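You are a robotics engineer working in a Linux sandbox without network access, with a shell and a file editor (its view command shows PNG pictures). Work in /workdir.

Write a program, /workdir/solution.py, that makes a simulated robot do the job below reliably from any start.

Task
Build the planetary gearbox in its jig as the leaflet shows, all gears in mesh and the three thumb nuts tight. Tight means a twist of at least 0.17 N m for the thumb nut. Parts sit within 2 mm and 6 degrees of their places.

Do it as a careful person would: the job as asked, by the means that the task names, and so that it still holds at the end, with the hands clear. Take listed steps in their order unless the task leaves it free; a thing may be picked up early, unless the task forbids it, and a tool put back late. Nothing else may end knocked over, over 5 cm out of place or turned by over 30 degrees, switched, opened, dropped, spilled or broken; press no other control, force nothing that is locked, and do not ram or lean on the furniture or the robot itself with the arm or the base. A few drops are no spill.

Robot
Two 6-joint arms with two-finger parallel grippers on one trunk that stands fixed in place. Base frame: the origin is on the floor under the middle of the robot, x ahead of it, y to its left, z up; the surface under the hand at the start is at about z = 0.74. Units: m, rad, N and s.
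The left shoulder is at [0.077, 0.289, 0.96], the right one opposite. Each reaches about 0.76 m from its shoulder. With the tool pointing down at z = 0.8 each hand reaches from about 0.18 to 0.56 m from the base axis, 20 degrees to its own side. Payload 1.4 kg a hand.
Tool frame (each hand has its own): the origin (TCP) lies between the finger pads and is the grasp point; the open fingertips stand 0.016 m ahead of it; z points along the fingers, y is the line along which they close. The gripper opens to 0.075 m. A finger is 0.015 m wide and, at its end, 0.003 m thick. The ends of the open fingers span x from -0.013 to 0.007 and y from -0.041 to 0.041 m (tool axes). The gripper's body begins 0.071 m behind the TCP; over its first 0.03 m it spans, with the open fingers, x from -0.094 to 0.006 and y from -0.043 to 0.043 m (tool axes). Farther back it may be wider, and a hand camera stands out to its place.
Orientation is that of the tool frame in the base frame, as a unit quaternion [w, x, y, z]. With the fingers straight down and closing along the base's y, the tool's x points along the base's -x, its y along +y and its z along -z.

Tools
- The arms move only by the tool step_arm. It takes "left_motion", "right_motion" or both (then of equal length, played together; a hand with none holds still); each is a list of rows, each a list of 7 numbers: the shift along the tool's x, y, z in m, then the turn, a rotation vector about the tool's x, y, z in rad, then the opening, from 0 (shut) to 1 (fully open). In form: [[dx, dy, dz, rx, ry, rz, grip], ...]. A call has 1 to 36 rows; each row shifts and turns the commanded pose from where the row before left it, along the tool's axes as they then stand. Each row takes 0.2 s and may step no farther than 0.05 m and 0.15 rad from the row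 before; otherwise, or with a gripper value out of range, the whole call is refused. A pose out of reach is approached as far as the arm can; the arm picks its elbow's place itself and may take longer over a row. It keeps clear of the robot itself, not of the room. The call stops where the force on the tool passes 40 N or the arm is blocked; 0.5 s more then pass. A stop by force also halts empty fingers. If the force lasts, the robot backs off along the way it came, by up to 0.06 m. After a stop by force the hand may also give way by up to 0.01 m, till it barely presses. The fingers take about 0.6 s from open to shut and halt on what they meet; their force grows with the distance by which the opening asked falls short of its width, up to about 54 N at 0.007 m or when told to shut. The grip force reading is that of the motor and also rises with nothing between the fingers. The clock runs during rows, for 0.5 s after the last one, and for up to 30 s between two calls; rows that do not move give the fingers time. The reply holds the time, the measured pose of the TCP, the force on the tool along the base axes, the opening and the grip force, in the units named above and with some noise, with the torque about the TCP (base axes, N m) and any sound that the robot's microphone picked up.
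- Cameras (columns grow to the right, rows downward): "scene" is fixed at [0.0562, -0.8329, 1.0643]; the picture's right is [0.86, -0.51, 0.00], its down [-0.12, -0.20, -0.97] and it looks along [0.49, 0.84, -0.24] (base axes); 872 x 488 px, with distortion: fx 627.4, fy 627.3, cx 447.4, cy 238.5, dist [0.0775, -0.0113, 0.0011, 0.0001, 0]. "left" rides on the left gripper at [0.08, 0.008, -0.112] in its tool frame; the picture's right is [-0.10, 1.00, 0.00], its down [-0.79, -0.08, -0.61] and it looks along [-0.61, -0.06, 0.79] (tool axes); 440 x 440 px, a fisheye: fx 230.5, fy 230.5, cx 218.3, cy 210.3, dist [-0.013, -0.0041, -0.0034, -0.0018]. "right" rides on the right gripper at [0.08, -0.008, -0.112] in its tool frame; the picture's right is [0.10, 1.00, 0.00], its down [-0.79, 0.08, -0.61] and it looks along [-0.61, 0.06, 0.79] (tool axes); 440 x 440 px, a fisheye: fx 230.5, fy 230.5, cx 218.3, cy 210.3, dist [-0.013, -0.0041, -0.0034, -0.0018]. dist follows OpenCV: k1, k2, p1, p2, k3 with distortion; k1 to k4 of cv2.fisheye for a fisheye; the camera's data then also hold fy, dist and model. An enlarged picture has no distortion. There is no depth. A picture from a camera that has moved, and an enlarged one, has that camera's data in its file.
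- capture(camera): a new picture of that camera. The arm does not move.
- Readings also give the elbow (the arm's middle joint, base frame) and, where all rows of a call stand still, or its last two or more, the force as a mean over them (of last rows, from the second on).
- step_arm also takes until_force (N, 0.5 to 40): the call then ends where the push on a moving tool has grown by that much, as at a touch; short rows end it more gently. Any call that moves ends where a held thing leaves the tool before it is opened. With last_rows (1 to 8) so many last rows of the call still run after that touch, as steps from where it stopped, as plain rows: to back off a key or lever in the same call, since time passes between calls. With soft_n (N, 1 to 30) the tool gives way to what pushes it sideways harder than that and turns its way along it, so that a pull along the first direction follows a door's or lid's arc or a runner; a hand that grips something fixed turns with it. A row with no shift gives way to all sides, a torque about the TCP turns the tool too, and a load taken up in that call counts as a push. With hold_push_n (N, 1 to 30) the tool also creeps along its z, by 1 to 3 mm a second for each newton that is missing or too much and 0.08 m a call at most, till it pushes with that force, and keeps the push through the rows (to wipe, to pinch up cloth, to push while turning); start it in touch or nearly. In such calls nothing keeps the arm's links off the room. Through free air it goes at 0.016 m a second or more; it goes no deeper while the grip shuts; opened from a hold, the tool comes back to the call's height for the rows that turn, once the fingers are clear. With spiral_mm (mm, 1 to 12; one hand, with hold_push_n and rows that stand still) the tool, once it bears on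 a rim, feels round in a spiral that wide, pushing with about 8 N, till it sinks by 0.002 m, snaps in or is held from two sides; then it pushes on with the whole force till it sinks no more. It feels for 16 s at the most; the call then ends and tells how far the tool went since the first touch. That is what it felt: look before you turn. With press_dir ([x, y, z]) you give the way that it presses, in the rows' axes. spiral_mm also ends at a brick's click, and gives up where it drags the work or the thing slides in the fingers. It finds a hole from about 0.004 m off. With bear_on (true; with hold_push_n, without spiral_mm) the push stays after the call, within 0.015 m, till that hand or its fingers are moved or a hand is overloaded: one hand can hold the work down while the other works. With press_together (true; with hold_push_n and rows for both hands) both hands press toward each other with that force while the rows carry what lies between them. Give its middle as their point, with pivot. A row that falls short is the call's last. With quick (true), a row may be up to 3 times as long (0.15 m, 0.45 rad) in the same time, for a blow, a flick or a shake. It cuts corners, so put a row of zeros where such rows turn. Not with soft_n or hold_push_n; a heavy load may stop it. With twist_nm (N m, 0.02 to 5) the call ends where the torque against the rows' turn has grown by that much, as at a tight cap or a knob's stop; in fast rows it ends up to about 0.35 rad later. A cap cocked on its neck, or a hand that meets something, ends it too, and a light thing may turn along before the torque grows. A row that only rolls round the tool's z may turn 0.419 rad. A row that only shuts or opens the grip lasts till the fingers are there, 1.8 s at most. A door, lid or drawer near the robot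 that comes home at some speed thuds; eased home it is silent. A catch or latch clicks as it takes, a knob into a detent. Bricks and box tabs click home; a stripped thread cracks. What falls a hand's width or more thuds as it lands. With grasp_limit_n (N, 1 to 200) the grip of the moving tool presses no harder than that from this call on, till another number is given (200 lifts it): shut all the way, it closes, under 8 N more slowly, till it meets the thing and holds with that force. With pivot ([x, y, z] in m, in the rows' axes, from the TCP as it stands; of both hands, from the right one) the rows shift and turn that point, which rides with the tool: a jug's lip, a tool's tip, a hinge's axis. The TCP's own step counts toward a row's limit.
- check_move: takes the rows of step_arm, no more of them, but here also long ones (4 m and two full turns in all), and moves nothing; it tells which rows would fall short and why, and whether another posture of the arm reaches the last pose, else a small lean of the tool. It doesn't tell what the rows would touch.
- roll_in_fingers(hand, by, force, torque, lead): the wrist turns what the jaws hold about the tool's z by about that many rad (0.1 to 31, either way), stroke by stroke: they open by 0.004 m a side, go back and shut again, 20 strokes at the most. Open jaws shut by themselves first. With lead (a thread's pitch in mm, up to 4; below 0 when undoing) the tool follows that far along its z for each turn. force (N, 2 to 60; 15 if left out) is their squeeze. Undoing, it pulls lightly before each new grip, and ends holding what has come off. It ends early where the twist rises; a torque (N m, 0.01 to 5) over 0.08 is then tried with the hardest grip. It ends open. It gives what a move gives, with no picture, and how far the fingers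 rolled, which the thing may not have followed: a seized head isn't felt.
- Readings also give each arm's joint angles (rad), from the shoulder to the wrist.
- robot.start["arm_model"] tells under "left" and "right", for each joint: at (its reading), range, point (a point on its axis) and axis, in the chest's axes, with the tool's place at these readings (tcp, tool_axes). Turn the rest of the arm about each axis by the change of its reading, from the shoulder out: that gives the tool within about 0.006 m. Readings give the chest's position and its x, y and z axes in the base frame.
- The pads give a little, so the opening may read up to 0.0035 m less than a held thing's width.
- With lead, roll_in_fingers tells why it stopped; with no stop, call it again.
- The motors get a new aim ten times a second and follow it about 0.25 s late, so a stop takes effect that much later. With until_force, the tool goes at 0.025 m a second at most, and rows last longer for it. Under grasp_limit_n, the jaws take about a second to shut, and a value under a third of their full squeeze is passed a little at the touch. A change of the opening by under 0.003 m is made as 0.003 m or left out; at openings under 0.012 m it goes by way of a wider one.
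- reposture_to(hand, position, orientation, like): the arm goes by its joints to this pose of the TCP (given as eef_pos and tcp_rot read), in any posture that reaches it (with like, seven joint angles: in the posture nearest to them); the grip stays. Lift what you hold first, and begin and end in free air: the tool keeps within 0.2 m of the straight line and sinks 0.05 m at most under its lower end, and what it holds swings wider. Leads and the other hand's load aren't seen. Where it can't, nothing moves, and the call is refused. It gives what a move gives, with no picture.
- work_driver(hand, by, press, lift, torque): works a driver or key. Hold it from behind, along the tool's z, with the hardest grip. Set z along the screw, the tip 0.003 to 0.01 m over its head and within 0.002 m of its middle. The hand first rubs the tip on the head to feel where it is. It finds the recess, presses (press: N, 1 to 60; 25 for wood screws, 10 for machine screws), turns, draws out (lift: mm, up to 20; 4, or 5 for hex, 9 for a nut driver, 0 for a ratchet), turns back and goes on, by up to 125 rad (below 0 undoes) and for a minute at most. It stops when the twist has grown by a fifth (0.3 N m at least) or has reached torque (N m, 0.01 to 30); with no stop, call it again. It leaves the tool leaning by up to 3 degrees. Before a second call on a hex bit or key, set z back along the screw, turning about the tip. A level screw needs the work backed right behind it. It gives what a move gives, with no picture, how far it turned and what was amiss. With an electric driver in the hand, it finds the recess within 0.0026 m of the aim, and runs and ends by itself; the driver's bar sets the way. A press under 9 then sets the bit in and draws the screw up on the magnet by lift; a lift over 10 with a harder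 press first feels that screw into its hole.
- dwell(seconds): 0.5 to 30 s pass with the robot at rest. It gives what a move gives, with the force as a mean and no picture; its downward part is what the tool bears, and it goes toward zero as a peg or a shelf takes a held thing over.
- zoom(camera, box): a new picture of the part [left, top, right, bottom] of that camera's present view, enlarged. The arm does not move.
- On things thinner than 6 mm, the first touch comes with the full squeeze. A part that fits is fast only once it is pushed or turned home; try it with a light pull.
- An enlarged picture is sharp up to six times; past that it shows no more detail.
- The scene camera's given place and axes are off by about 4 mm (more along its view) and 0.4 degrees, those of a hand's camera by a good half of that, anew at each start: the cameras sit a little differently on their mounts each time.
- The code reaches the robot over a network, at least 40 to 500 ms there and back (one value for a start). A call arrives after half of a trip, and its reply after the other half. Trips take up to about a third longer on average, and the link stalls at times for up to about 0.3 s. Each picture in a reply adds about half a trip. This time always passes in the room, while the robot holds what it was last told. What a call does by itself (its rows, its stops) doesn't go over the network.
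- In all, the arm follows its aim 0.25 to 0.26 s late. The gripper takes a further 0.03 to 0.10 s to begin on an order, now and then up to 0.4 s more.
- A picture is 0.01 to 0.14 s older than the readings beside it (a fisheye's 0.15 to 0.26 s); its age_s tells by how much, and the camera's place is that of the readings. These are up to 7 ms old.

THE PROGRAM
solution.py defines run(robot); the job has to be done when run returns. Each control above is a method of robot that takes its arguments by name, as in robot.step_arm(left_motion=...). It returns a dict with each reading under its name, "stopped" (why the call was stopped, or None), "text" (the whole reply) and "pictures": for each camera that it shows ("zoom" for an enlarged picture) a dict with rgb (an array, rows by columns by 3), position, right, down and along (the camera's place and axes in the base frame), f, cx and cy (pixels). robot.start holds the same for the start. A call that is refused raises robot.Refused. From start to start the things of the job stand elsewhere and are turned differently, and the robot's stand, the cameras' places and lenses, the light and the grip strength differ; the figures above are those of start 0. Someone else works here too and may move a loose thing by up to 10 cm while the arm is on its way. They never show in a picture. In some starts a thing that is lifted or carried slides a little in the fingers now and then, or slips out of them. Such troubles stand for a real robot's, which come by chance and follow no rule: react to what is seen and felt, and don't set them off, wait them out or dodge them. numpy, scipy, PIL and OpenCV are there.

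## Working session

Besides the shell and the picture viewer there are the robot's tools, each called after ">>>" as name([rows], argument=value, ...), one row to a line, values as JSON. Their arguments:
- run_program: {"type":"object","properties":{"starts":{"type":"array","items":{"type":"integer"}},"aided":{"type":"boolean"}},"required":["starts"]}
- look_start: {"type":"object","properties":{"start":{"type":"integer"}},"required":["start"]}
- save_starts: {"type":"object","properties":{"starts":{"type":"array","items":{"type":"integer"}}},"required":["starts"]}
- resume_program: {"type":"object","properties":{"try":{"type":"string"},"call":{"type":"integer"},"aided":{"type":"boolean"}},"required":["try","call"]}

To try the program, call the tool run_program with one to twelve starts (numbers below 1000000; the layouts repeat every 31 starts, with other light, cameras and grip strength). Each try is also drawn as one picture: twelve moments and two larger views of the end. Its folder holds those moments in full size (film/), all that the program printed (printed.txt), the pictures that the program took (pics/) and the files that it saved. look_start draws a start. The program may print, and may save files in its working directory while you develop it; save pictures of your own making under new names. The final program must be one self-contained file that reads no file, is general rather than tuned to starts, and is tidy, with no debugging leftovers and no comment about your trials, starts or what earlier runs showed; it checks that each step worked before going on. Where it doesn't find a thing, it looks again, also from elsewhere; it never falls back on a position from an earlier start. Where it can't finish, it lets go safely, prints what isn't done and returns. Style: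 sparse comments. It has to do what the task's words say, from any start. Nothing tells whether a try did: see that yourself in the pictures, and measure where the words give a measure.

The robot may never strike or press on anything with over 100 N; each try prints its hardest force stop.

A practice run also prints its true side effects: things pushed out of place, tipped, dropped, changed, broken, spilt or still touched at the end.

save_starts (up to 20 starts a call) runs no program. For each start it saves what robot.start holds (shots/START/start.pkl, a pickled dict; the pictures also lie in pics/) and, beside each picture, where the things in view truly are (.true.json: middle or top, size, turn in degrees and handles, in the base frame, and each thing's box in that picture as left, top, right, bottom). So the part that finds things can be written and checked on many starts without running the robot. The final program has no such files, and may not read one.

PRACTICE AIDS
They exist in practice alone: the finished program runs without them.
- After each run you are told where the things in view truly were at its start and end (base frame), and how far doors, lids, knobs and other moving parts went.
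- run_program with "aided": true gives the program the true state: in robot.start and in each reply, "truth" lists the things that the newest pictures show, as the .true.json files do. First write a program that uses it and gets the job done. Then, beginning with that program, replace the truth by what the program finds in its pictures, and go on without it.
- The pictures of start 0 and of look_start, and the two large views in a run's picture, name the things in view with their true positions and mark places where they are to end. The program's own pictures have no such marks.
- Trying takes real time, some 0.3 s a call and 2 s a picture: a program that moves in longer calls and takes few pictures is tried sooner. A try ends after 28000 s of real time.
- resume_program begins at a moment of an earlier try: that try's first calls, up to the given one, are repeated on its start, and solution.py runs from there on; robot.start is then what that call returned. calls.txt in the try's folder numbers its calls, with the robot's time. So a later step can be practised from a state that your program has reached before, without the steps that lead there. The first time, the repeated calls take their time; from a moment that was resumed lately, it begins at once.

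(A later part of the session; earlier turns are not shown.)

```bash
cd /workdir; cat src/g_bench.py src/h_scout.py
```

```text
# ---------------------------------------------------------------- the bench: what is where, and moving over it

FIXTURE = np.vstack([BASE.surface(1.5 * MM), STANDS.surface(1.5 * MM)])


def levelled(T, height):
    return pose(about(EZ, yaw_of(T)), (*T[:2, 3], height))


class Bench:
    def __init__(self, robot):
        self.robot = robot
        self.arms = [Arm(robot, 'left'), Arm(robot, 'right')]
        self.jig = shift(0.52, 0, PLATE)
        self.loose, self.built, self.clutter = [], [], []
        self.busy, self.in_sight = None, True
        self.lay_ground()

    def other(self, arm):
        return self.arms[arm is self.arms[0]]

    def lay_ground(self):
        x, y = np.meshgrid(np.arange(1000, dtype=np.float32) * MM, np.arange(1600, dtype=np.float32) * MM - 0.8, indexing='ij')
        self.laid, back = self.jig, inv(self.jig).astype(np.float32)
        u, v = (back[k, 0] * x + back[k, 1] * y + back[k, 3] for k in (0, 1))
        self.ground = np.where((np.abs(u) < BOARD_SIZE[0]) & (np.abs(v) < BOARD_SIZE[1]), BOARD, TABLE).astype(np.float32)
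        leaflet = (u > 0.16) & (np.abs(v) < 0.31)
        self.ground[leaflet] = np.minimum(TABLE + (u[leaflet] - 0.16) * 1.9, 1.01)
        self.ground[u < TABLE_EDGE - 0.01] = TABLE - 0.05
        self.ground[x < 0.14] = 0.93
        self.ground[x < 0.08] = 1.3

    def relief(self, without=None, extra=()):
        clouds = [apply(self.jig, FIXTURE)] + self.clutter
        clouds += [apply(p.T, p.kind.cloud) for p in [*self.loose, *extra]]
        clouds += [apply(self.jig @ p.T, p.kind.cloud) for p in self.built if p is not without]
        return Relief(self.ground, clouds)

    def clear(self, arm, Ts, relief):
        """How high the hand and its load stay above everything near them at these poses."""
        points = HAND_POINTS + HAND_SWAY * np.float32(arm.width if arm.load else arm.opening)
        if arm.load:
            points = np.vstack([points, apply(arm.in_hand, arm.load.kind.cloud[::15]).astype(np.float32)])
        return relief.clearance(Ts, points, np.full(len(points), 2))

    def lookout(self, arm):
        """The pose from which an idle hand watches the jig."""
        R = pointing(55 * DEG * arm.side, 48 * DEG)
        return pose(R, apply(self.jig, EZ * 0.03) - R @ (arm.mount[:3, 3] + 0.46 * unit(np.array([-0.21, 0, 1]))))

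    def leaves_room(self, arm, T):
        """Whether a hand at T stays clear of the other one at its lookout."""
        post = self.lookout(self.other(arm))
        ahead = unit(post[:3, 2] * (1, 1, 0))
        return (apply(T, HAND_POINTS) @ ahead).min() > (apply(post, HAND_POINTS) @ ahead).max() + 0.03

    def travel(self, arm, T, relief=None):
        """Gets the other arm out of the way and goes to T."""
        relief, other = relief or self.relief(), self.other(arm)
        if norm((other.pose - other.home)[:3, 3]) > 0.03:
            room = self.leaves_room(arm, arm.goal) and self.leaves_room(arm, T)
            self.park(other, self.lookout(other) if room else other.home, relief)
        self.busy = arm
        self.cross(arm, T, relief)

    def free_fingers(self, arm, relief):
        """Lifts an empty hand as far as its fingers need in order to open or shut."""
        wanted, widths = arm.opening, np.linspace(arm.width, arm.opening, 9)
        lift = 6 * MM - relief.hand_clearance(np.tile(arm.goal, (9, 1, 1)), widths).min()
        if lift > 1 * MM and np.ptp(widths) > 3 * MM and not arm.load:
            arm.opening = arm.width
            arm.line(raised(arm.goal, lift))
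            arm.opening = wanted

    def cross(self, arm, T, relief):
        """Rises, crosses over and comes down to T."""
        self.free_fingers(arm, relief)
        here = arm.goal
        for level in np.arange(min(here[2, 3], T[2, 3]), 1.1, 0.015):
            ends = [raised(P, max(0, level - P[2, 3])) for P in (here, T)]
            start, end = (arm.joints_for(P) for P in ends)
            way = arm.true_pose(np.linspace(start, end, int(np.abs(end - start).sum() / 0.03) + 8))
            if self.clear(arm, way, relief).min() > 0.01:
                break
        sinks = ends[1][2, 3] > T[2, 3]
        if ends[0][2, 3] > here[2, 3] + 2 * MM:
            arm.line(ends[0], 0.03, wait=False)
        arm.swing(ends[1], wait=not sinks)
        if sinks:
            arm.line(T, 0.025)
        if arm.stopped:
            raise Trouble('the %s arm was stopped on its way' % arm.name)
        arm.resync(1 if norm(between(arm.aim, arm.read)[:3]) > 4 * MM else 0.3)

    def park(self, arm, T, relief=None):
        if norm(between(arm.pose, T) / leeway(30, 10, 10)) > 1:
            self.cross(arm, T, relief or self.relief())

    def viewpoints(self, arm, point, distance, relief, leans=(0,), margin=0.02):
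        """Poses from which the camera sees the point clear of the fingers, with their costs."""
        facing = np.arctan2(*(point - arm.shoulder)[1::-1])
        grid = np.array(list(itertools.product(np.arange(-100, 101, 20), np.arange(-14, 50, 7), leans))) * DEG
        R = pointing(facing + grid[:, 0], grid[:, 1]) @ about(EX, grid[:, 2])
        Ts = pose(R, point - R @ (arm.mount[:3, 3] + distance * unit(np.array([-0.14, 0, 1]))))
        Ts = Ts[arm.slack(Ts) > 0.1]
        if len(Ts):
            Ts = Ts[relief.hand_clearance(Ts, SPAN) > margin]
        sight = unit((Ts @ arm.mount)[:, :3, 3] - point)
        return Ts, sight, 0.1 / arm.slack(Ts) + 3 * (1 - sight[:, 2])

    def view_of(self, point, distance, radius, unlike=(), arms=None):
        """Goes to a good place to see the point from, unlike the given views, and looks."""
        relief, options = self.relief(), []
        for arm in arms or self.arms:
            for farther in (0, 0.05, 0.12):
                Ts, sight, cost = self.viewpoints(arm, point, distance + farther, relief)
                for view in unlike:
                    cost += 4 * np.exp(-(1 - sight @ unit(view.T[:3, 3] - point)) / 0.08)
                cost += farther * 15 + norm(between(Ts, arm.pose) * (2, 2, 2, 0.3, 0.3, 0.3))
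                options += [(c, arm, T) for c, T in zip(cost, Ts)]
        if not options:
            raise Trouble('no place to look from')
        _, arm, T = min(options, key=lambda o: o[0])
        arm.opening = SPAN
        self.travel(arm, T, relief)
        return arm, arm.look(point, radius)

    # the jig

    def hidden(self, view, arm, without=(), base=False):
        """The depth of whatever may stand in front of a thing in this view."""
        bodies = [(p.mesh, self.jig @ p.T) for p in self.built if p not in without] + [(BASE, self.jig)] * base
        if arm.load and arm.load not in without:
            bodies.append((arm.load.mesh, arm.pose @ arm.in_hand))
        return np.minimum(view.hand, cv2.erode(depth_of(view.cover(bodies)), np.ones((3, 3))))

    def fit_jig(self, arm, view, starts, reach):
        cover, maps = self.hidden(view, arm), edge_maps(view, 2.5)
        found = sorted((c for T in starts for c in slides(view, BASE, T, maps, reach, 3, cover)), key=lambda c: -c[0])
        fits = [fit([view], BASE, T, leeway(20, 5, 5), (14, 10, 6, 3), [cover]) for _, T in found[:4]]
        return max(fits, key=lambda f: f.score, default=Fit(self.jig))

    def track_jig(self, arm, view):
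        """The jig's pose in a view, given that it stands level and near where it was; None if it does not show."""
        mesh, cover, maps, known = BASE, self.hidden(view, arm), edge_maps(view, 2.5), levelled(self.jig, PLATE)
        if any(p.kind is SPIDER for p in self.built) and len(edge_samples(view, BASE, known, cover, 4.0)[0]) < 250:
            mesh, cover = HOUSING, self.hidden(view, arm, [p for p in self.built if p.kind in (RING, SPIDER)])
        ahead, fits = unit((known - view.T)[:3, 3] * (1, 1, 0)), []
        for reach, turns, steps, enough in ((18, [0], [0], 0.52), (90, [-4, 0, 4], [-8, -4, 0, 4, 8], 0.42)):
            starts = [shift(*ahead * step * MM) @ known for step in steps]
            starts += [T for a in turns for _, T in slides(view, mesh, known @ spin(a * DEG), maps, reach, 3, cover, 2)]
            sights = [T[:3, 3] - view.T[:3, 3] for T in starts]
            starts = [shift(*sight * (PLATE - T[2, 3]) / sight[2]) @ T for T, sight in zip(starts, sights)]
            fits += [fit([view], mesh, T, leeway(6, 0.5, 1.5, 2.5), (12, 8, 5, 3), [cover]) for T in starts]
            best = max((f for f in fits if f.count > 90), key=lambda f: f.score - 4 * norm((f.T - known)[:3, 3]), default=Fit(known))
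            if best.score > enough:
                return best.T
        return None

    def locate(self, arm):
        """Sees where the jig is from this arm's posture; False if it does not show."""
        seen = self.track_jig(arm, arm.look(apply(self.jig, EZ * 0.012), 0.085))
        self.jig, self.in_sight = (self.jig, False) if seen is None else (seen, True)
        if norm((self.jig - self.laid)[:2, 3]) > 8 * MM:
            self.lay_ground()
        return self.in_sight

    def regain_jig(self):
        """Looks for the jig from other sides if it did not show the last time."""
        views = []
        while not self.in_sight:
            if len(views) == 4:
                raise Defeat('the gearbox is no longer in its jig')
            arm, view = self.view_of(apply(self.jig, EZ * 0.012), 0.27, 0.085, views)
            views.append(view)
            self.locate(arm)

    def observe(self, arm):
        """Locates the jig and gives the other hand's view of it, tied to that, or None."""
        self.locate(arm)
        other = self.other(arm)
        if other.load or not self.leaves_room(arm, arm.pose):
            return None
        self.park(other, self.lookout(other))
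        side = other.look(apply(self.jig, EZ * 0.025), 0.095)
        own = side.hand
        side.hand = np.minimum(own, arm.outline(side, arm.pose))
        seen = self.track_jig(arm, side)
        if seen is None:
            return None
        side.T, self.in_sight = self.jig @ inv(seen) @ side.T, True
        side.hand = np.minimum(own, arm.outline(side, arm.pose))
        return side

    def note_jig(self, arm, view, T):
        arm.sightings.append((arm.joints, inv(view.T) @ T))
        self.jig = calibrate(self.arms, self.jig)

    def find_jig(self, arm):
        for k, y in enumerate((0, -0.1, 0.1, -0.2, 0.2)):
            middle = np.array([0.52, y - 0.03, PLATE])
            arm.opening = SPAN
            arm.swing(pose(pointing(0.6 * arm.side, 0.25), (0.41, middle[1] - 0.08 * arm.side, 0.99)))
            view = arm.look(middle, 0.2)
            turns = np.arange(-8, 9, 4) if k == 0 else np.arange(-45, 45, 5)
            starts = [pose(about(EZ, a * DEG), middle + (dx, dy, 0)) for a in turns for dx in (-0.06, 0.06) for dy in (-0.07, 0.07)]
            found = self.fit_jig(arm, view, starts, 60)
            found = max((fit([view], BASE, found.T @ spin(a * 90 * DEG), leeway(5, 2, 2), (6, 3), [view.hand]) for a in range(4)),
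                        key=lambda f: f.score)
            if found.score > 0.5:
                self.jig = found.T
                self.note_jig(arm, view, found.T)
                return True
        return False

    def learn_arm(self, arm):
        """Looks at the jig in many postures, which tells where the arm's readings are off."""
        self.park(self.other(arm), self.other(arm).home)
        if not self.find_jig(arm):
            return False
        self.lay_ground()
        relief = self.relief()
        Ts = np.concatenate([self.viewpoints(arm, self.jig[:3, 3], d, relief, (-15, 0, 15), 0.06)[0] for d in (0.25, 0.31)])
        Ts = Ts[arm.slack(Ts) > 0.2]
        if len(Ts) < 8:
            return False
        Ts = Ts[lean_of(Ts) <= np.sort(lean_of(Ts))[:20].max(initial=41 * DEG)]
        joints, chosen = arm.joints_for(Ts), [arm.joints]
        for _ in range(8):
            chosen.append(joints[np.argmax(norm(joints[:, None] - np.array(chosen)).min(1))])
        chosen, fingers_seen = chosen[1:], False
        while chosen:
            q = chosen.pop(int(np.argmin(norm(np.array(chosen) - arm.joints))))
            arm.opening = SPAN if fingers_seen else 0.045
            self.cross(arm, arm.true_pose(q), relief)
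            if not fingers_seen:
                fingers_seen = arm.find_fingers(arm.look(apply(arm.pose, EZ * -0.004), 0.05))
            view = arm.look(self.jig[:3, 3], 0.125)
            found = self.fit_jig(arm, view, [self.jig @ spin(a * DEG) for a in (-3, 0, 3)], 48)
            if found.score > 0.5:
                self.note_jig(arm, view, found.T)
        return len(arm.sightings) > 3 and fingers_seen


# ---------------------------------------------------------------- searching the table

DOWN = np.diag([1.0, -1, -1])
SEARCH_ORDER = (RING, SPIDER, OUTPUT_CARRIER, CRANK, INPUT_SUN, MIDDLE_SUN, PLANET, BEARING, MIDDLE_CARRIER, NUT)
DRAB = (MIDDLE_CARRIER, NUT)


def convincing(kind, found, expected):
    if expected:
        return found.score > 0.32 and found.colour > 0.08 and found.merit > 0.46
    if kind is NUT:
        return found.count > 60 and found.score > (0.38 if found.contrasts[-1] > 0.35 else 0.5)
    if found.score > 0.3 and found.colour > 0.5 and found.count > 60 and kind not in DRAB:
        return True
    return found.score > 0.4 and found.colour > 0.1 and found.merit > 0.6


class Scout(Bench):
    def lacking(self, kind):
        return KIT[kind] - sum(p.kind is kind for p in self.loose + self.built + [a.load for a in self.arms if a.load])

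    def rested(self, kind, T, view):
        """Slides a part along the line of sight toward the board or the table, if it seems to lie on them."""
        sight = apply(T, kind.mesh.middle) - view.T[:3, 3]
        way = np.linspace(-0.025, 0.025, 41)[:, None] * sight
        points = apply(T, kind.cloud[::7]) + way[:, None]
        u, v, _ = np.moveaxis(apply(inv(self.jig), points), -1, 0)
        inland = np.minimum(BOARD_SIZE[0] - np.abs(u), BOARD_SIZE[1] - np.abs(v)) - 2 * MM
        gaps = np.minimum(points[..., 2] - TABLE, np.maximum(points[..., 2] - BOARD, -inland)).min(1)
        if gaps[0] < 0 or gaps[-1] > 0 or norm((T - self.jig)[:2, 3]) < 0.06 or kind in (MIDDLE_CARRIER, SPIDER):
            return T
        return shift(*way[np.argmin(np.abs(gaps))] / (1 + (0.2 / sight[2]) ** 2)) @ T

    def identify(self, arm, view, kind, middle, reach, starts=(), sought=None):
        """The fit of such a part about there, other than the known ones, or None if nothing is enough like it."""
        known = [(p.middle, 0.012) for p in self.loose if p.kind is kind and p is not sought]
        known += [(apply(self.jig, p.middle), 0.022 if kind is NUT else 0.012) for p in self.built if p.kind is kind]
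        cover = self.hidden(view, arm, base=True)
        for found in match(view, kind, guesses(view, kind, middle, reach) + list(starts), cover):
            if all(norm(apply(found.T, kind.mesh.middle) - other) > apart for other, apart in known):
                expected = any(alike(kind, found.T, T, 0.01, 14 * DEG) for T in starts)
                found.T = self.rested(kind, found.T, view)
                low = apply(found.T, kind.mesh.points)[:, 2].min()
                return found if convincing(kind, found, expected) and TABLE - 0.012 < low < PLATE + 0.07 else None

    def scan(self, middle, unlike, keen):
        """Looks at a patch of the table and takes a closer look at whatever has the colour of a missing part."""
        arm, view = self.view_of(middle, 0.33, 0.145, unlike)
        top = view.turned(DOWN, middle, MM, 165)
        distance = top.T[2, 3] - middle[2]
        jig = top.cover([(BASE, self.jig)] + [(p.mesh, self.jig @ p.T) for p in self.built])
        levels = np.maximum(top.T[2, 3] - depth_of(jig) + 0.006, middle[2])
        spots = top.on_level(np.dstack(np.meshgrid(np.arange(top.w), np.arange(top.h))), levels[..., None])
        u, v, _ = np.moveaxis(apply(inv(self.jig), spots), -1, 0)
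        heap = np.maximum(colour_map(top, 'teal', distance), colour_map(top, 'yellow', distance)) > 0.3
        heap = cv2.morphologyEx((heap & (top.hand > distance) & (np.abs(v) > 0.36)).astype(np.uint8), cv2.MORPH_OPEN, disc(20))
        self.clutter.append(spots[heap > 0][::3] + (0, 0, 0.07))
        free = (top.hand > distance) & (u > TABLE_EDGE) & (u < 0.165) & (np.abs(v) < 0.52) & (cv2.dilate(heap, disc(40)) == 0)

        def apart_from(cover, rim):
            return cv2.dilate((cover > 0).astype(np.uint8), disc(rim)) == 0

        free &= apart_from(top.cover([(p.mesh, p.T) for p in self.loose]), 5)
        fixture = top.cover([(STANDS, self.jig)]) + jig * ((levels < PLATE + 0.004) | (not keen))
        for kind in SEARCH_ORDER:
            if self.lacking(kind) < 1:
                continue
            colour, size = colour_map(top, kind.colour, distance), kind.mesh.radius
            if kind is NUT:
                colour = cv2.morphologyEx(cv2.morphologyEx(colour, cv2.MORPH_CLOSE, disc(5)), cv2.MORPH_OPEN, disc(7))
            alike_in_jig = top.cover([(p.mesh, self.jig @ p.T) for p in self.built if p.kind.colour == kind.colour])
            colour = colour * apart_from(alike_in_jig + fixture * (kind in DRAB), 3)
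            least = {NUT: 0.25 if keen else 0.6, PLANET: 0.08, BEARING: 0.08}.get(kind, 0.25)
            for _ in range(8):
                colour *= free
                amount = cv2.blur(colour, (15, 15)) * (colour > 0)
                if self.lacking(kind) < 1 or amount.max() < least:
                    break
                seed = spot = spots[np.unravel_index(amount.argmax(), amount.shape)]
                for _ in range(6):
                    weights = colour * (norm(spots - spot) < size * 1.1)
                    spot = np.tensordot(weights, spots, 2) / weights.sum()
                colour[(norm(spots - seed) < 0.011) | (norm(spots - spot) < size)] = 0
                found = self.identify(arm, arm.look(spot, size * 1.3 + 0.012), kind, spot, size * 0.6 + 0.005)
                if found:
                    self.loose.append(Part(kind, found.T))
                    free &= apart_from(top.draw(kind.mesh, found.T), 5)
        return view

    def survey(self, kinds, near=None):
        """Searches until no part of these kinds is missing: first near a point, then all over, then from other sides."""
        def tiles(columns):
            return [apply(self.jig, np.array([u, v, BOARD + 0.006 - PLATE]))
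                    for k, v in enumerate(columns) for u in (-0.11, 0.08)[::(-1) ** k]]

        first, second = tiles((-0.33, -0.11, 0.11, 0.33)), tiles((-0.42, -0.21, 0, 0.21, 0.42))
        if near is not None:
            near = np.r_[near[:2], BOARD + 0.006]
            first, second = ([near] + sorted(group, key=lambda p: norm(p - near)) for group in (first, second))
        seen = []
        for k, middle in enumerate(first + second + first + second):
            if all(self.lacking(kind) < 1 for kind in kinds):
                return
            try:
                unlike = [view for at, view in seen if norm(at - middle) < 0.01]
                seen.append((middle, self.scan(middle, unlike, k >= len(first) or (k == 0 and near is not None))))
            except Trouble:
                continue
```

```bash
cd /workdir; cat src/i_handle.py src/k_nuts.py
```

```text
# ---------------------------------------------------------------- picking up and setting down

PICK_GAP, RELEASE_GAP = 10 * MM, 7 * MM
SQUEEZE = 45
EMPTY = 1.2 * MM      # the fingers hold nothing below this opening


def nearest_twin(kind, T, like):
    """Of the poses that look the same as T, the one turned most like another."""
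    twins = T @ kind.symmetries
    return twins[np.argmax(np.einsum('kij,ij->k', twins[:, :3, :3], like[:3, :3]))]


def tilt_cost(kind, Ts):
    """What speaks against letting go of a part at these poses; if it cannot stand, it had best lie on its side."""
    tilt = tilt_of(Ts)
    tilt = np.minimum(tilt, np.pi - tilt) if kind.flips else tilt
    return np.where(tilt < kind.steady, 4 * (tilt / kind.steady) ** 2, 12 + np.abs(tilt - 85 * DEG) / (10 * DEG))


def credible(view, kind, fits, expected, cover):
    """The first of the fits of which enough is in plain view: a little if it is as expected, else most of it."""
    for found in fits:
        shown, whole = (len(edge_samples(view, kind.mesh, found.T, c, 4.0)[0]) for c in (cover, view.hand))
        if shown > (40 if alike(kind, found.T, expected, 0.006, 15 * DEG) else max(100, 0.6 * whole)):
            return found
    return Fit(expected)


class Handler(Scout):
    def __init__(self, robot):
        super().__init__(robot)
        self.mislaid, self.misses, self.laid_down, self.daring = None, [], [], 0.0

    def lose(self, part, where, around=0.0):
        """Forgets where a part is, and those around it, so that they are looked for again."""
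        for arm in self.arms:
            arm.load = None if arm.load is part else arm.load
        lost = [part] + [p for p in self.loose if norm(p.middle - where) < around]
        self.loose, self.built = ([p for p in parts if p not in lost] for parts in (self.loose, self.built))
        self.mislaid = {p.kind for p in lost}, where
        raise Trouble('the %s is not where it was thought to be' % part.kind.name)

    def reach_costs(self, arm, Ts, widths, relief):
        """What speaks against closing the fingers at these poses."""
        cost = posture_cost(arm, Ts) + (arm is not self.busy)
        ok = np.isfinite(cost)
        room = relief.hand_clearance(Ts[ok], np.broadcast_to(widths, ok.shape)[ok] + PICK_GAP)
        cost[ok] += np.where(room > -self.daring, 1 / (1 + room.clip(0) / MM) - room.clip(max=0) / MM, np.inf)
        for T in self.misses:
            cost[ok] += 3 * (norm(between(Ts[ok], T) / leeway(8, 20, 20)) < 1)
        return cost

    def check_load(self, arm, side=None):
        """Sees how the part sits in the fingers."""
        part, kind, mesh = arm.load, arm.load.kind, arm.load.mesh
        middle = apply(arm.pose @ arm.in_hand, mesh.middle)
        if arm.width < EMPTY:
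            self.lose(part, middle)
        view = arm.look(middle, mesh.radius * 1.15 + 0.004)
        T, cover = view.tool @ arm.in_hand, self.hidden(view, arm, [part], base=True)
        starts = [T] + [S for _, S in slides(view, mesh, T, edge_maps(view, 3), 45, 3, cover, 2)]
        starts += [swivelled(T, view.tool[:3, 3], a * DEG) for a in (-6, 6) if kind is RING]
        best = credible(view, kind, match(view, kind, starts, cover), T, cover)
        if best.score < 0.4:
            view = arm.look(middle, mesh.radius * 1.4 + 0.01)
            starts = [best.T] + guesses(view, kind, middle, mesh.radius * 0.7, (0, 10))
            cover = self.hidden(view, arm, [part], base=True)
            best = credible(view, kind, match(view, kind, starts, cover), T, cover)
        if best.score > 0.3:
            arm.in_hand = inv(view.tool) @ nearest_twin(kind, self.placed(arm, view, side, part, best.T), T)

    def placed(self, arm, view, side, part, T):
        """The pose of a part that the hand's camera shows at T, bettered by the other hand's view if there is one."""
        return ranged(view, side, part.mesh, T, self.hidden(side, arm, [part], base=True)) if side else T

    def pick(self, arm, part, hold, width):
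        """Takes a part with the tool at the pose hold in its axes; False if it lies otherwise than planned."""
        kind, relief, T = part.kind, self.relief(), part.T @ hold
        arm.opening = min(width + PICK_GAP + 0.02, SPAN)
        self.travel(arm, raised(T, 0.026 + max(0, -relief.hand_clearance(T[None], arm.opening)[0] - 0.01)), relief)
        view = arm.look(part.middle, kind.mesh.radius * 1.2 + 0.008)
        found = self.identify(arm, view, kind, part.middle, kind.mesh.radius * 0.4 + 0.004, [part.T], part)
        if not found:
            self.lose(part, part.middle)
        expected, part.T = part.T, nearest_twin(kind, found.T, part.T)
        if kind is BEARING:
            part.T = part.T @ spin(-yaw_of(inv(expected) @ part.T))
        T, sunk = part.T @ hold, max(0.0, expected[2, 3] - part.T[2, 3])
        room = self.relief().hand_clearance(np.array([T, raised(T, sunk)]), width + PICK_GAP).max()
        if not alike(kind, part.T, expected, 0.012, 12 * DEG) or arm.slack(T) < 0.02 or room < -1.5 * MM - self.daring:
            return False
        arm.opening = width + PICK_GAP
        arm.line(raised(T, 0.017))
        arm.settle(raised(T, 0.017), 1.8 * MM, 6 * MM)
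        if arm.lower(T) < 3.5 * MM + self.daring:
            arm.settle(T, 2 * MM, 1.5 * MM, 1)
            arm.grip(0, SQUEEZE)
            if arm.width > EMPTY and not arm.stopped:
                self.loose.remove(part)
                arm.load, arm.in_hand, self.daring = part, inv(arm.pose) @ part.T, 0.0
                arm.line(raised(arm.goal, 0.024), 0.012, wait=False)
                return True
            arm.grip(width + PICK_GAP)
        arm.line(raised(T, 0.03))
        self.misses.append(T)
        self.lose(part, part.middle, 0.1)

    def release(self, arm):
        arm.load.T = arm.pose @ arm.in_hand
        arm.load = None
        arm.grip(arm.width + RELEASE_GAP + 2 * MM, wait=False)
        arm.line(raised(arm.goal, 0.032), 0.01)

    def free_spots(self, radius, relief):
        """Level places with nothing on them, the handiest first."""
        flat = cv2.dilate(relief.heights, np.ones((int(radius / MM) * 2 + 1,) * 2)) - cv2.erode(self.ground, np.ones((int(radius / MM) * 2 - 19,) * 2))
        grid = np.array(list(itertools.product(np.arange(-0.19, 0.13, 0.01), np.arange(-0.33, 0.331, 0.01), [0])))
        spots = apply(self.jig, grid[grid[:, 0] > radius + TABLE_EDGE])
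        spots = spots[flat[Relief.cells(spots)] < 1 * MM]
        spots[:, 2] = self.ground[Relief.cells(spots)]
        chosen = []
        for spot in sorted(spots, key=lambda p: norm((p - (0.43, 0, BOARD)) * (1, 0.3, 5))):
            if len(chosen) < 14 and all(norm(spot - other) > 0.04 for other in chosen):
                chosen.append(spot)
        return np.array(chosen).reshape(-1, 3)

    def set_down(self, arm, bother=lambda part: 0):
        """Puts the load on a free spot, as upright as the hand can get it, and so that it is the least bother later."""
        part, kind, relief = arm.load, arm.load.kind, self.relief()
        self.cross(arm, raised(arm.goal, max(0.0, 0.012 - self.clear(arm, arm.goal[None], relief)[0])), relief)
        self.check_load(arm)
        spots = self.free_spots(kind.mesh.radius + 0.018, relief)
        spots = spots if len(spots) else self.free_spots(kind.mesh.radius * 0.8 + 0.004, relief)
        headings, pitches = np.meshgrid(np.arange(-180, 180, 20) * DEG, np.arange(-55, 66, 4) * DEG)
        R = pointing(headings.ravel(), pitches.ravel()) @ arm.in_hand[:3, :3]
        centred = -R @ kind.mesh.middle
        centred[:, 2] = 0.5 * MM - (kind.mesh.points @ R[:, 2].T).min(0)
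        poses = pose(R, spots[:, None] + centred)
        Ts = poses @ inv(arm.in_hand)
        cost = 0.4 * posture_cost(arm, Ts) + tilt_cost(kind, poses) + 3 * norm(spots - arm.pose[:3, 3])[:, None] + 0.1 * np.arange(len(spots))[:, None]
        best = np.flatnonzero(np.isfinite(cost))
        best = best[np.argsort(cost.ravel()[best])][:2500]
        poses, Ts = poses.reshape(-1, 4, 4)[best], Ts.reshape(-1, 4, 4)[best]
        drops = np.maximum(-1 * MM - relief.hand_clearance(Ts, arm.width + RELEASE_GAP + 2 * MM), 0)
        cost, tried = cost.ravel()[best] + drops / (0.7 * MM), []
        for k in [k for k in np.argsort(cost) if drops[k] < 0.015][:1000]:
            rest = self.resting(kind, poses[k])
            if not any(alike(kind, rest, other, 0.07, 30 * DEG) for *_, other in tried):
                later = bother(Part(kind, rest)) + 8 * sum(alike(kind, rest, T, 0.03, 25 * DEG) for T in self.laid_down)
                tried.append((later + 0.5 * cost[k], k, rest))
                if not later or len(tried) == 14:
                    break
        if not tried:
            raise Trouble('there is no room to set the %s down' % kind.name)
        k = min(tried, key=lambda t: t[0])[1]
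        self.travel(arm, raised(Ts[k], drops[k] + 0.012), relief)
        self.check_load(arm)
        planned, actual = (apply(P, kind.mesh.points)[:, 2].min() for P in (poses[k], Ts[k] @ arm.in_hand))
        for _ in range(2):
            if arm.lower(raised(Ts[k], planned - actual + drops[k] - 3 * MM), 4) < 6 * MM:
                break
        self.release(arm)
        rest = Part(kind, self.resting(kind, poses[k]))
        self.laid_down.append(rest.T)
        found = self.identify(arm, arm.look(rest.middle, kind.mesh.radius * 1.4 + 0.012), kind, rest.middle, kind.mesh.radius * 0.8, [rest.T])
        if not found:
            self.lose(part, rest.middle)
        self.loose.append(Part(kind, found.T))

    @staticmethod
    def resting(kind, T):
        """Where a part comes to lie that is let go of at T."""
        T, centre, step = kind.upward(T), kind.cloud.mean(0), 3 * DEG
        Rs = about(unit(np.cross(EZ, T[:3, 2]) + 1e-9 * EX), np.arange(61) * step - tilt_of(T)) @ T[:3, :3]
        heights, k = -((kind.mesh.points - centre) @ Rs[:, 2].T).min(0), round(tilt_of(T) / step)
        for _ in range(8):
            k = max(k - 8, 0) + np.argmin(heights[max(k - 8, 0):k + 9])
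        at = np.r_[apply(T, centre)[:2], apply(T, kind.mesh.points)[:, 2].min() + heights[k]]
        return pose(Rs[k], at - Rs[k] @ centre)

    def best_grasp(self, part, onward):
        """The cost, arm, part, hold and width of the best way to pick a part up, given each arm's costs of going on."""
        relief, grasps = self.relief(extra=[part]), grasps_of(part.kind)
        holds = part.kind.symmetries[:, None] @ grasps.T
        costs = np.array([self.reach_costs(arm, part.T @ holds, grasps.width, relief) + grasps.cost + later
                          for arm, later in zip(self.arms, onward)])
        which, twin, k = np.unravel_index(np.argmin(costs), costs.shape)
        return costs[which, twin, k], self.arms[which], part, holds[twin, k], grasps.width[k]

    def righting(self, part):
        """The best way to pick a part up in order to set it down upright."""
        turned_to = pose(pointing(0, np.arange(-36, 49, 4) * DEG))[:, None] @ inv(grasps_of(part.kind).T)
        return self.best_grasp(part, [tilt_cost(part.kind, turned_to).min(0)] * 2)

    def clutch(self, part):
        """For a part that lies too awkwardly for a proper grasp: the best way to close the pads on it as a whole."""
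        R = pointing(np.arange(-180, 180, 10)[:, None] * DEG, np.arange(-14, 57, 7) * DEG).reshape(-1, 3, 3)
        seen = apply(part.T, part.kind.cloud[::5]) @ R
        middles, widths = seen.mean(1) - 8 * MM * EZ, np.ceil(np.ptp(seen[..., 1], axis=1) / (2 * MM)) * 2 * MM
        middles[:, 1] = seen[..., 1].min(1) + widths / 2
        Ts, relief = pose(R, np.einsum('kij,kj->ki', R, middles)), self.relief()
        lifts = np.clip(0.5 * MM - relief.hand_clearance(Ts, widths + PICK_GAP), 0, 8 * MM)
        Ts[:, 2, 3] += lifts
        extra = np.where(widths + PICK_GAP < SPAN, lifts / (2 * MM) + widths / (8 * MM), np.inf)
        costs = np.array([self.reach_costs(arm, Ts, widths, relief) + extra for arm in self.arms])
        which, k = np.unravel_index(np.argmin(costs), costs.shape)
        return costs[which, k], self.arms[which], part, inv(part.T) @ Ts[k], widths[k]

    def rearrange(self, parts, way, *bother):
        """Picks one of the parts up in that way and sets it down better; False if none can be picked up."""
        cost, arm, *how = min(map(way, parts), key=lambda o: o[0])
        if np.isfinite(cost) and self.pick(arm, *how):
            self.set_down(arm, *bother)
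        return np.isfinite(cost)


# ---------------------------------------------------------------- the thumb nuts

NUT_SEAT, NUT_WIDTH, NUT_OPEN = 44.6 * MM, 23.4 * MM, 37 * MM
THREAD = 1 * MM / (2 * np.pi)
TWIST_STOP = 0.22      # N m: ends a fast stroke
TIGHT = 0.33           # N m as read, of which up to 0.1 is the joints' friction


def nut_hold(pitch):
    """The tool's pose in a nut's axes with the pads on its knob."""
    R = pointing(0, pitch)
    touch = pad_points() @ R.T
    lift = 4.2 * MM - touch[:, 2].min()
    return pose(R, (-touch[touch[:, 2] + lift < NUT.top, 0].mean(), 0, lift))


class Stroke:
    """A hand's way round a nut. The arm's errors change with its posture, so the nut's place is kept for several headings."""

    def __init__(self, arm, hold, first, last, place):
        self.arm, self.hold, self.first, self.last, self.middle = arm, hold, first, last, (first + last) / 2
        self.marks, self.places = np.linspace(last, first, 4), np.tile(place, (4, 1))

    @property
    def heading(self):
        return self.middle + wrap(yaw_of(self.arm.goal @ inv(self.hold)) - self.middle)

    def axis(self, heading):
        return np.transpose([np.interp(heading, self.marks, values) for values in self.places.T])

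    def tool(self, heading):
        return pose(about(EZ, heading), self.axis(heading)) @ self.hold

    def sweep(self, to, offset, **options):
        at = self.heading
        self.arm.follow(lambda s: self.arm.joints_for(offset(self.tool(at + (to - at) * s))), turn=0.145, **options)

    def turn(self, to, **options):
        """Turns the gripped nut, and keeps up the hand's push."""
        kept = inv(self.tool(self.heading)) @ self.arm.goal
        self.sweep(to, lambda T: T @ kept, ease=False, **options)

    def go_to(self, heading, height=0.0):
        """Turns the open hand, and waits for the arm to be still enough for a picture."""
        self.sweep(heading, lambda T: raised(T, height), wait=False)
        self.arm.pause(4)

    def tighten(self):
        """Turns the gripped nut in small steps until it is tight; False if it turns freely or the room runs out."""
        arm, twists = self.arm, []
        while len(twists) < 24 and self.heading > self.last + 2.5 * DEG:
            self.turn(self.heading - 2.5 * DEG)
            twists.append((arm.torque + np.cross(arm.pose[:3, 3] - self.axis(self.heading), arm.force))[2])
            if min(twists[-2:]) > TIGHT - 0.04 and np.mean(twists[-2:]) > TIGHT and len(twists) > 1:
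                return True
            if len(twists) > 5 and np.mean(twists[-3:]) < 0.11:
                break
        return False

    def let_go(self):
        self.arm.grip(NUT_OPEN, wait=False)
        self.arm.line(raised(self.arm.goal, 0.03), 0.012)


class Fitter(Builder):
    def __init__(self, robot):
        super().__init__(robot)
        self.due, self.strokes = [], 0

    def best_stroke(self, nut):
        """The arm and grasp that turn a nut farthest at a time."""
        relief, options = self.relief(nut), []
        seated = pose(p=apply(self.jig, np.r_[nut.T[:2, 3], NUT_SEAT]))
        for arm, pitch in itertools.product(self.arms, np.arange(7, 57, 7) * DEG):
            headings = np.arctan2(*(seated[:3, 3] - arm.shoulder)[1::-1]) + np.arange(-104, 105, 4) * DEG
            Ts = seated @ spin(headings) @ nut_hold(pitch)
            ok = (arm.slack(Ts) > 0.12) & (arm.slack(raised(Ts, 0.04)) > 0.04) & ~arm.stretched(Ts)
            ok &= [self.leaves_room(arm, T) for T in Ts]
            ok[ok] = relief.hand_clearance(Ts[ok], NUT_OPEN + 4 * MM) > 1 * MM
            for low, high in np.flatnonzero(np.diff(np.r_[0, ok, 0])).reshape(-1, 2):
                first, last = headings[high - 1], headings[low]
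                options.append((first - last - 1.5 * pitch + 0.2 * (arm is self.busy), arm, nut_hold(pitch), first, last))
        if not options:
            raise Trouble('a thumb nut is out of reach')
        return Stroke(*max(options, key=lambda o: o[0])[1:], (self.jig @ nut.T)[:3, 3])

    def gauge(self, arm, nut):
        """Sees how high a nut stands on its stud."""
        side = self.observe(arm)
        views = [arm.look(apply(self.jig, nut.middle), 0.022)] + [side] * bool(side)
        covers = [self.hidden(view, arm, [nut], base=True) for view in views]
        starts = [raised(self.jig @ nut.T, h * MM) @ spin(a * DEG) for h in (0.7, -0.7) for a in (0, 9, 17)]
        best = max((fit(views, nut.mesh, T, leeway(0.4, 1, 10, 1.5), (9, 5, 3), covers) for T in starts), key=lambda f: f.score)
        if best.score > 0.35:
            nut.T[2, 3] = np.clip((inv(self.jig) @ best.T)[2, 3], NUT_SEAT - 0.5 * MM, STUD_TOP - 3 * MM)
        return best.score > 0.35

    def grip_nut(self, stroke, nut, heading):
        """Closes the fingers on a nut on its stud, and tells how high it stands over its seat."""
        arm = stroke.arm
        for _ in range(2):
            seen = self.gauge(arm, nut)
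            if seen and norm((self.jig @ nut.T)[:3, 3] - stroke.axis(heading)) < 3 * MM:
                break
            arm.pause(2)
        if not (seen or self.locate(arm)):
            stroke.let_go()
            raise Trouble('the gearbox does not show in its jig')
        stroke.places += (self.jig @ nut.T)[:3, 3] - stroke.axis(heading)
        T, height = stroke.tool(heading), nut.T[2, 3] - NUT_SEAT
        arm.line(T, 0.008, ease=False, until_force=15)
        arm.settle(T, 0.8 * MM, 1.2 * MM)
        arm.settle(T, 2 * MM, 2.5 * MM)
        if norm(between(T, arm.pose)[:3]) < 3.5 * MM:
            arm.grip(0, SQUEEZE)
        if abs(arm.width - NUT_WIDTH) > 3 * MM:
            stroke.let_go()
            if height > 4.5 * MM and not seen:
                self.due = []
                self.lose(nut, stroke.axis(heading))
            raise Trouble('a thumb nut cannot be gripped')
        return height

    def screw(self, nut):
        """Runs a nut down stroke by stroke and tightens it."""
        stroke, down = self.best_stroke(nut), nut.T[2, 3] < NUT_SEAT + 1 * MM
        arm, start = stroke.arm, min(stroke.first, stroke.middle + 30 * DEG) if down else stroke.first
        arm.opening = NUT_OPEN
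        self.travel(arm, raised(stroke.tool(start), 0.018))
        for k in () if down else (2, 1, 0, 3):
            stroke.go_to(stroke.marks[k], 0.018)
            self.locate(arm)
            stroke.places[k] = (self.jig @ nut.T)[:3, 3]
        while self.strokes < 130:
            self.strokes += 1
            height = self.grip_nut(stroke, nut, start)
            if down and height < 2 * MM and stroke.tighten():
                return stroke.let_go()
            arm.press((4 if height > 5 * MM else 1.5) * MM)
            stroke.turn(stroke.last, twist_nm=TWIST_STOP)
            nut.T[2, 3] -= 0.8 * THREAD * (start - stroke.heading)
            down = bool(arm.stopped) and height < 2.5 * MM
            start = min(stroke.first, max(stroke.heading, stroke.middle) + 30 * DEG) if down else stroke.first
            arm.grip(NUT_OPEN, wait=False)
            arm.line(stroke.tool(stroke.heading), ease=False, wait=False)
            stroke.go_to(start)
        stroke.let_go()
        raise Defeat('a thumb nut does not get tight')

    def attempt(self, step, limit):
        """A nut's step is done once the nut is tight; after the last one, the others are tried again."""
        if not self.due:
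            if not super().attempt(step, limit):
                return False
            nuts = [p for p in self.built if p.kind is NUT] if step.kind is NUT else []
            self.due = nuts[::-1] if len(nuts) == KIT[NUT] else nuts[-1:]
        while self.due:
            self.regain_jig()
            self.screw(self.due[0])
            self.due.pop(0)
        return True


# ---------------------------------------------------------------- the job

def stand_back(fitter):
    """Puts down whatever is held and takes both hands away."""
    for arm in sorted(fitter.arms, key=lambda arm: arm is not fitter.busy):
        for _ in range(3):
            try:
                if arm.load:
                    fitter.set_down(arm)
                fitter.park(arm, arm.home)
            except (Trouble, ValueError) as trouble:
                print('While standing back: %s.' % trouble)


def run(robot):
    fitter, left = Fitter(robot), list(STEPS)
    try:
        for arm in fitter.arms:
            if not any(fitter.learn_arm(arm) for _ in range(3)):
                raise Defeat('the %s camera does not show the jig and the fingers well enough' % arm.name)
        fitter.survey(KIT)
        while left:
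            fitter.put_in(left[0])
            left.pop(0)
        print('The gearbox is built and its thumb nuts are tight.')
    except (Trouble, Defeat, ValueError) as trouble:
        print('Stopped: %s. Not done: %s.' % (trouble, ', '.join(step.kind.name for step in left)))
    stand_back(fitter)
```

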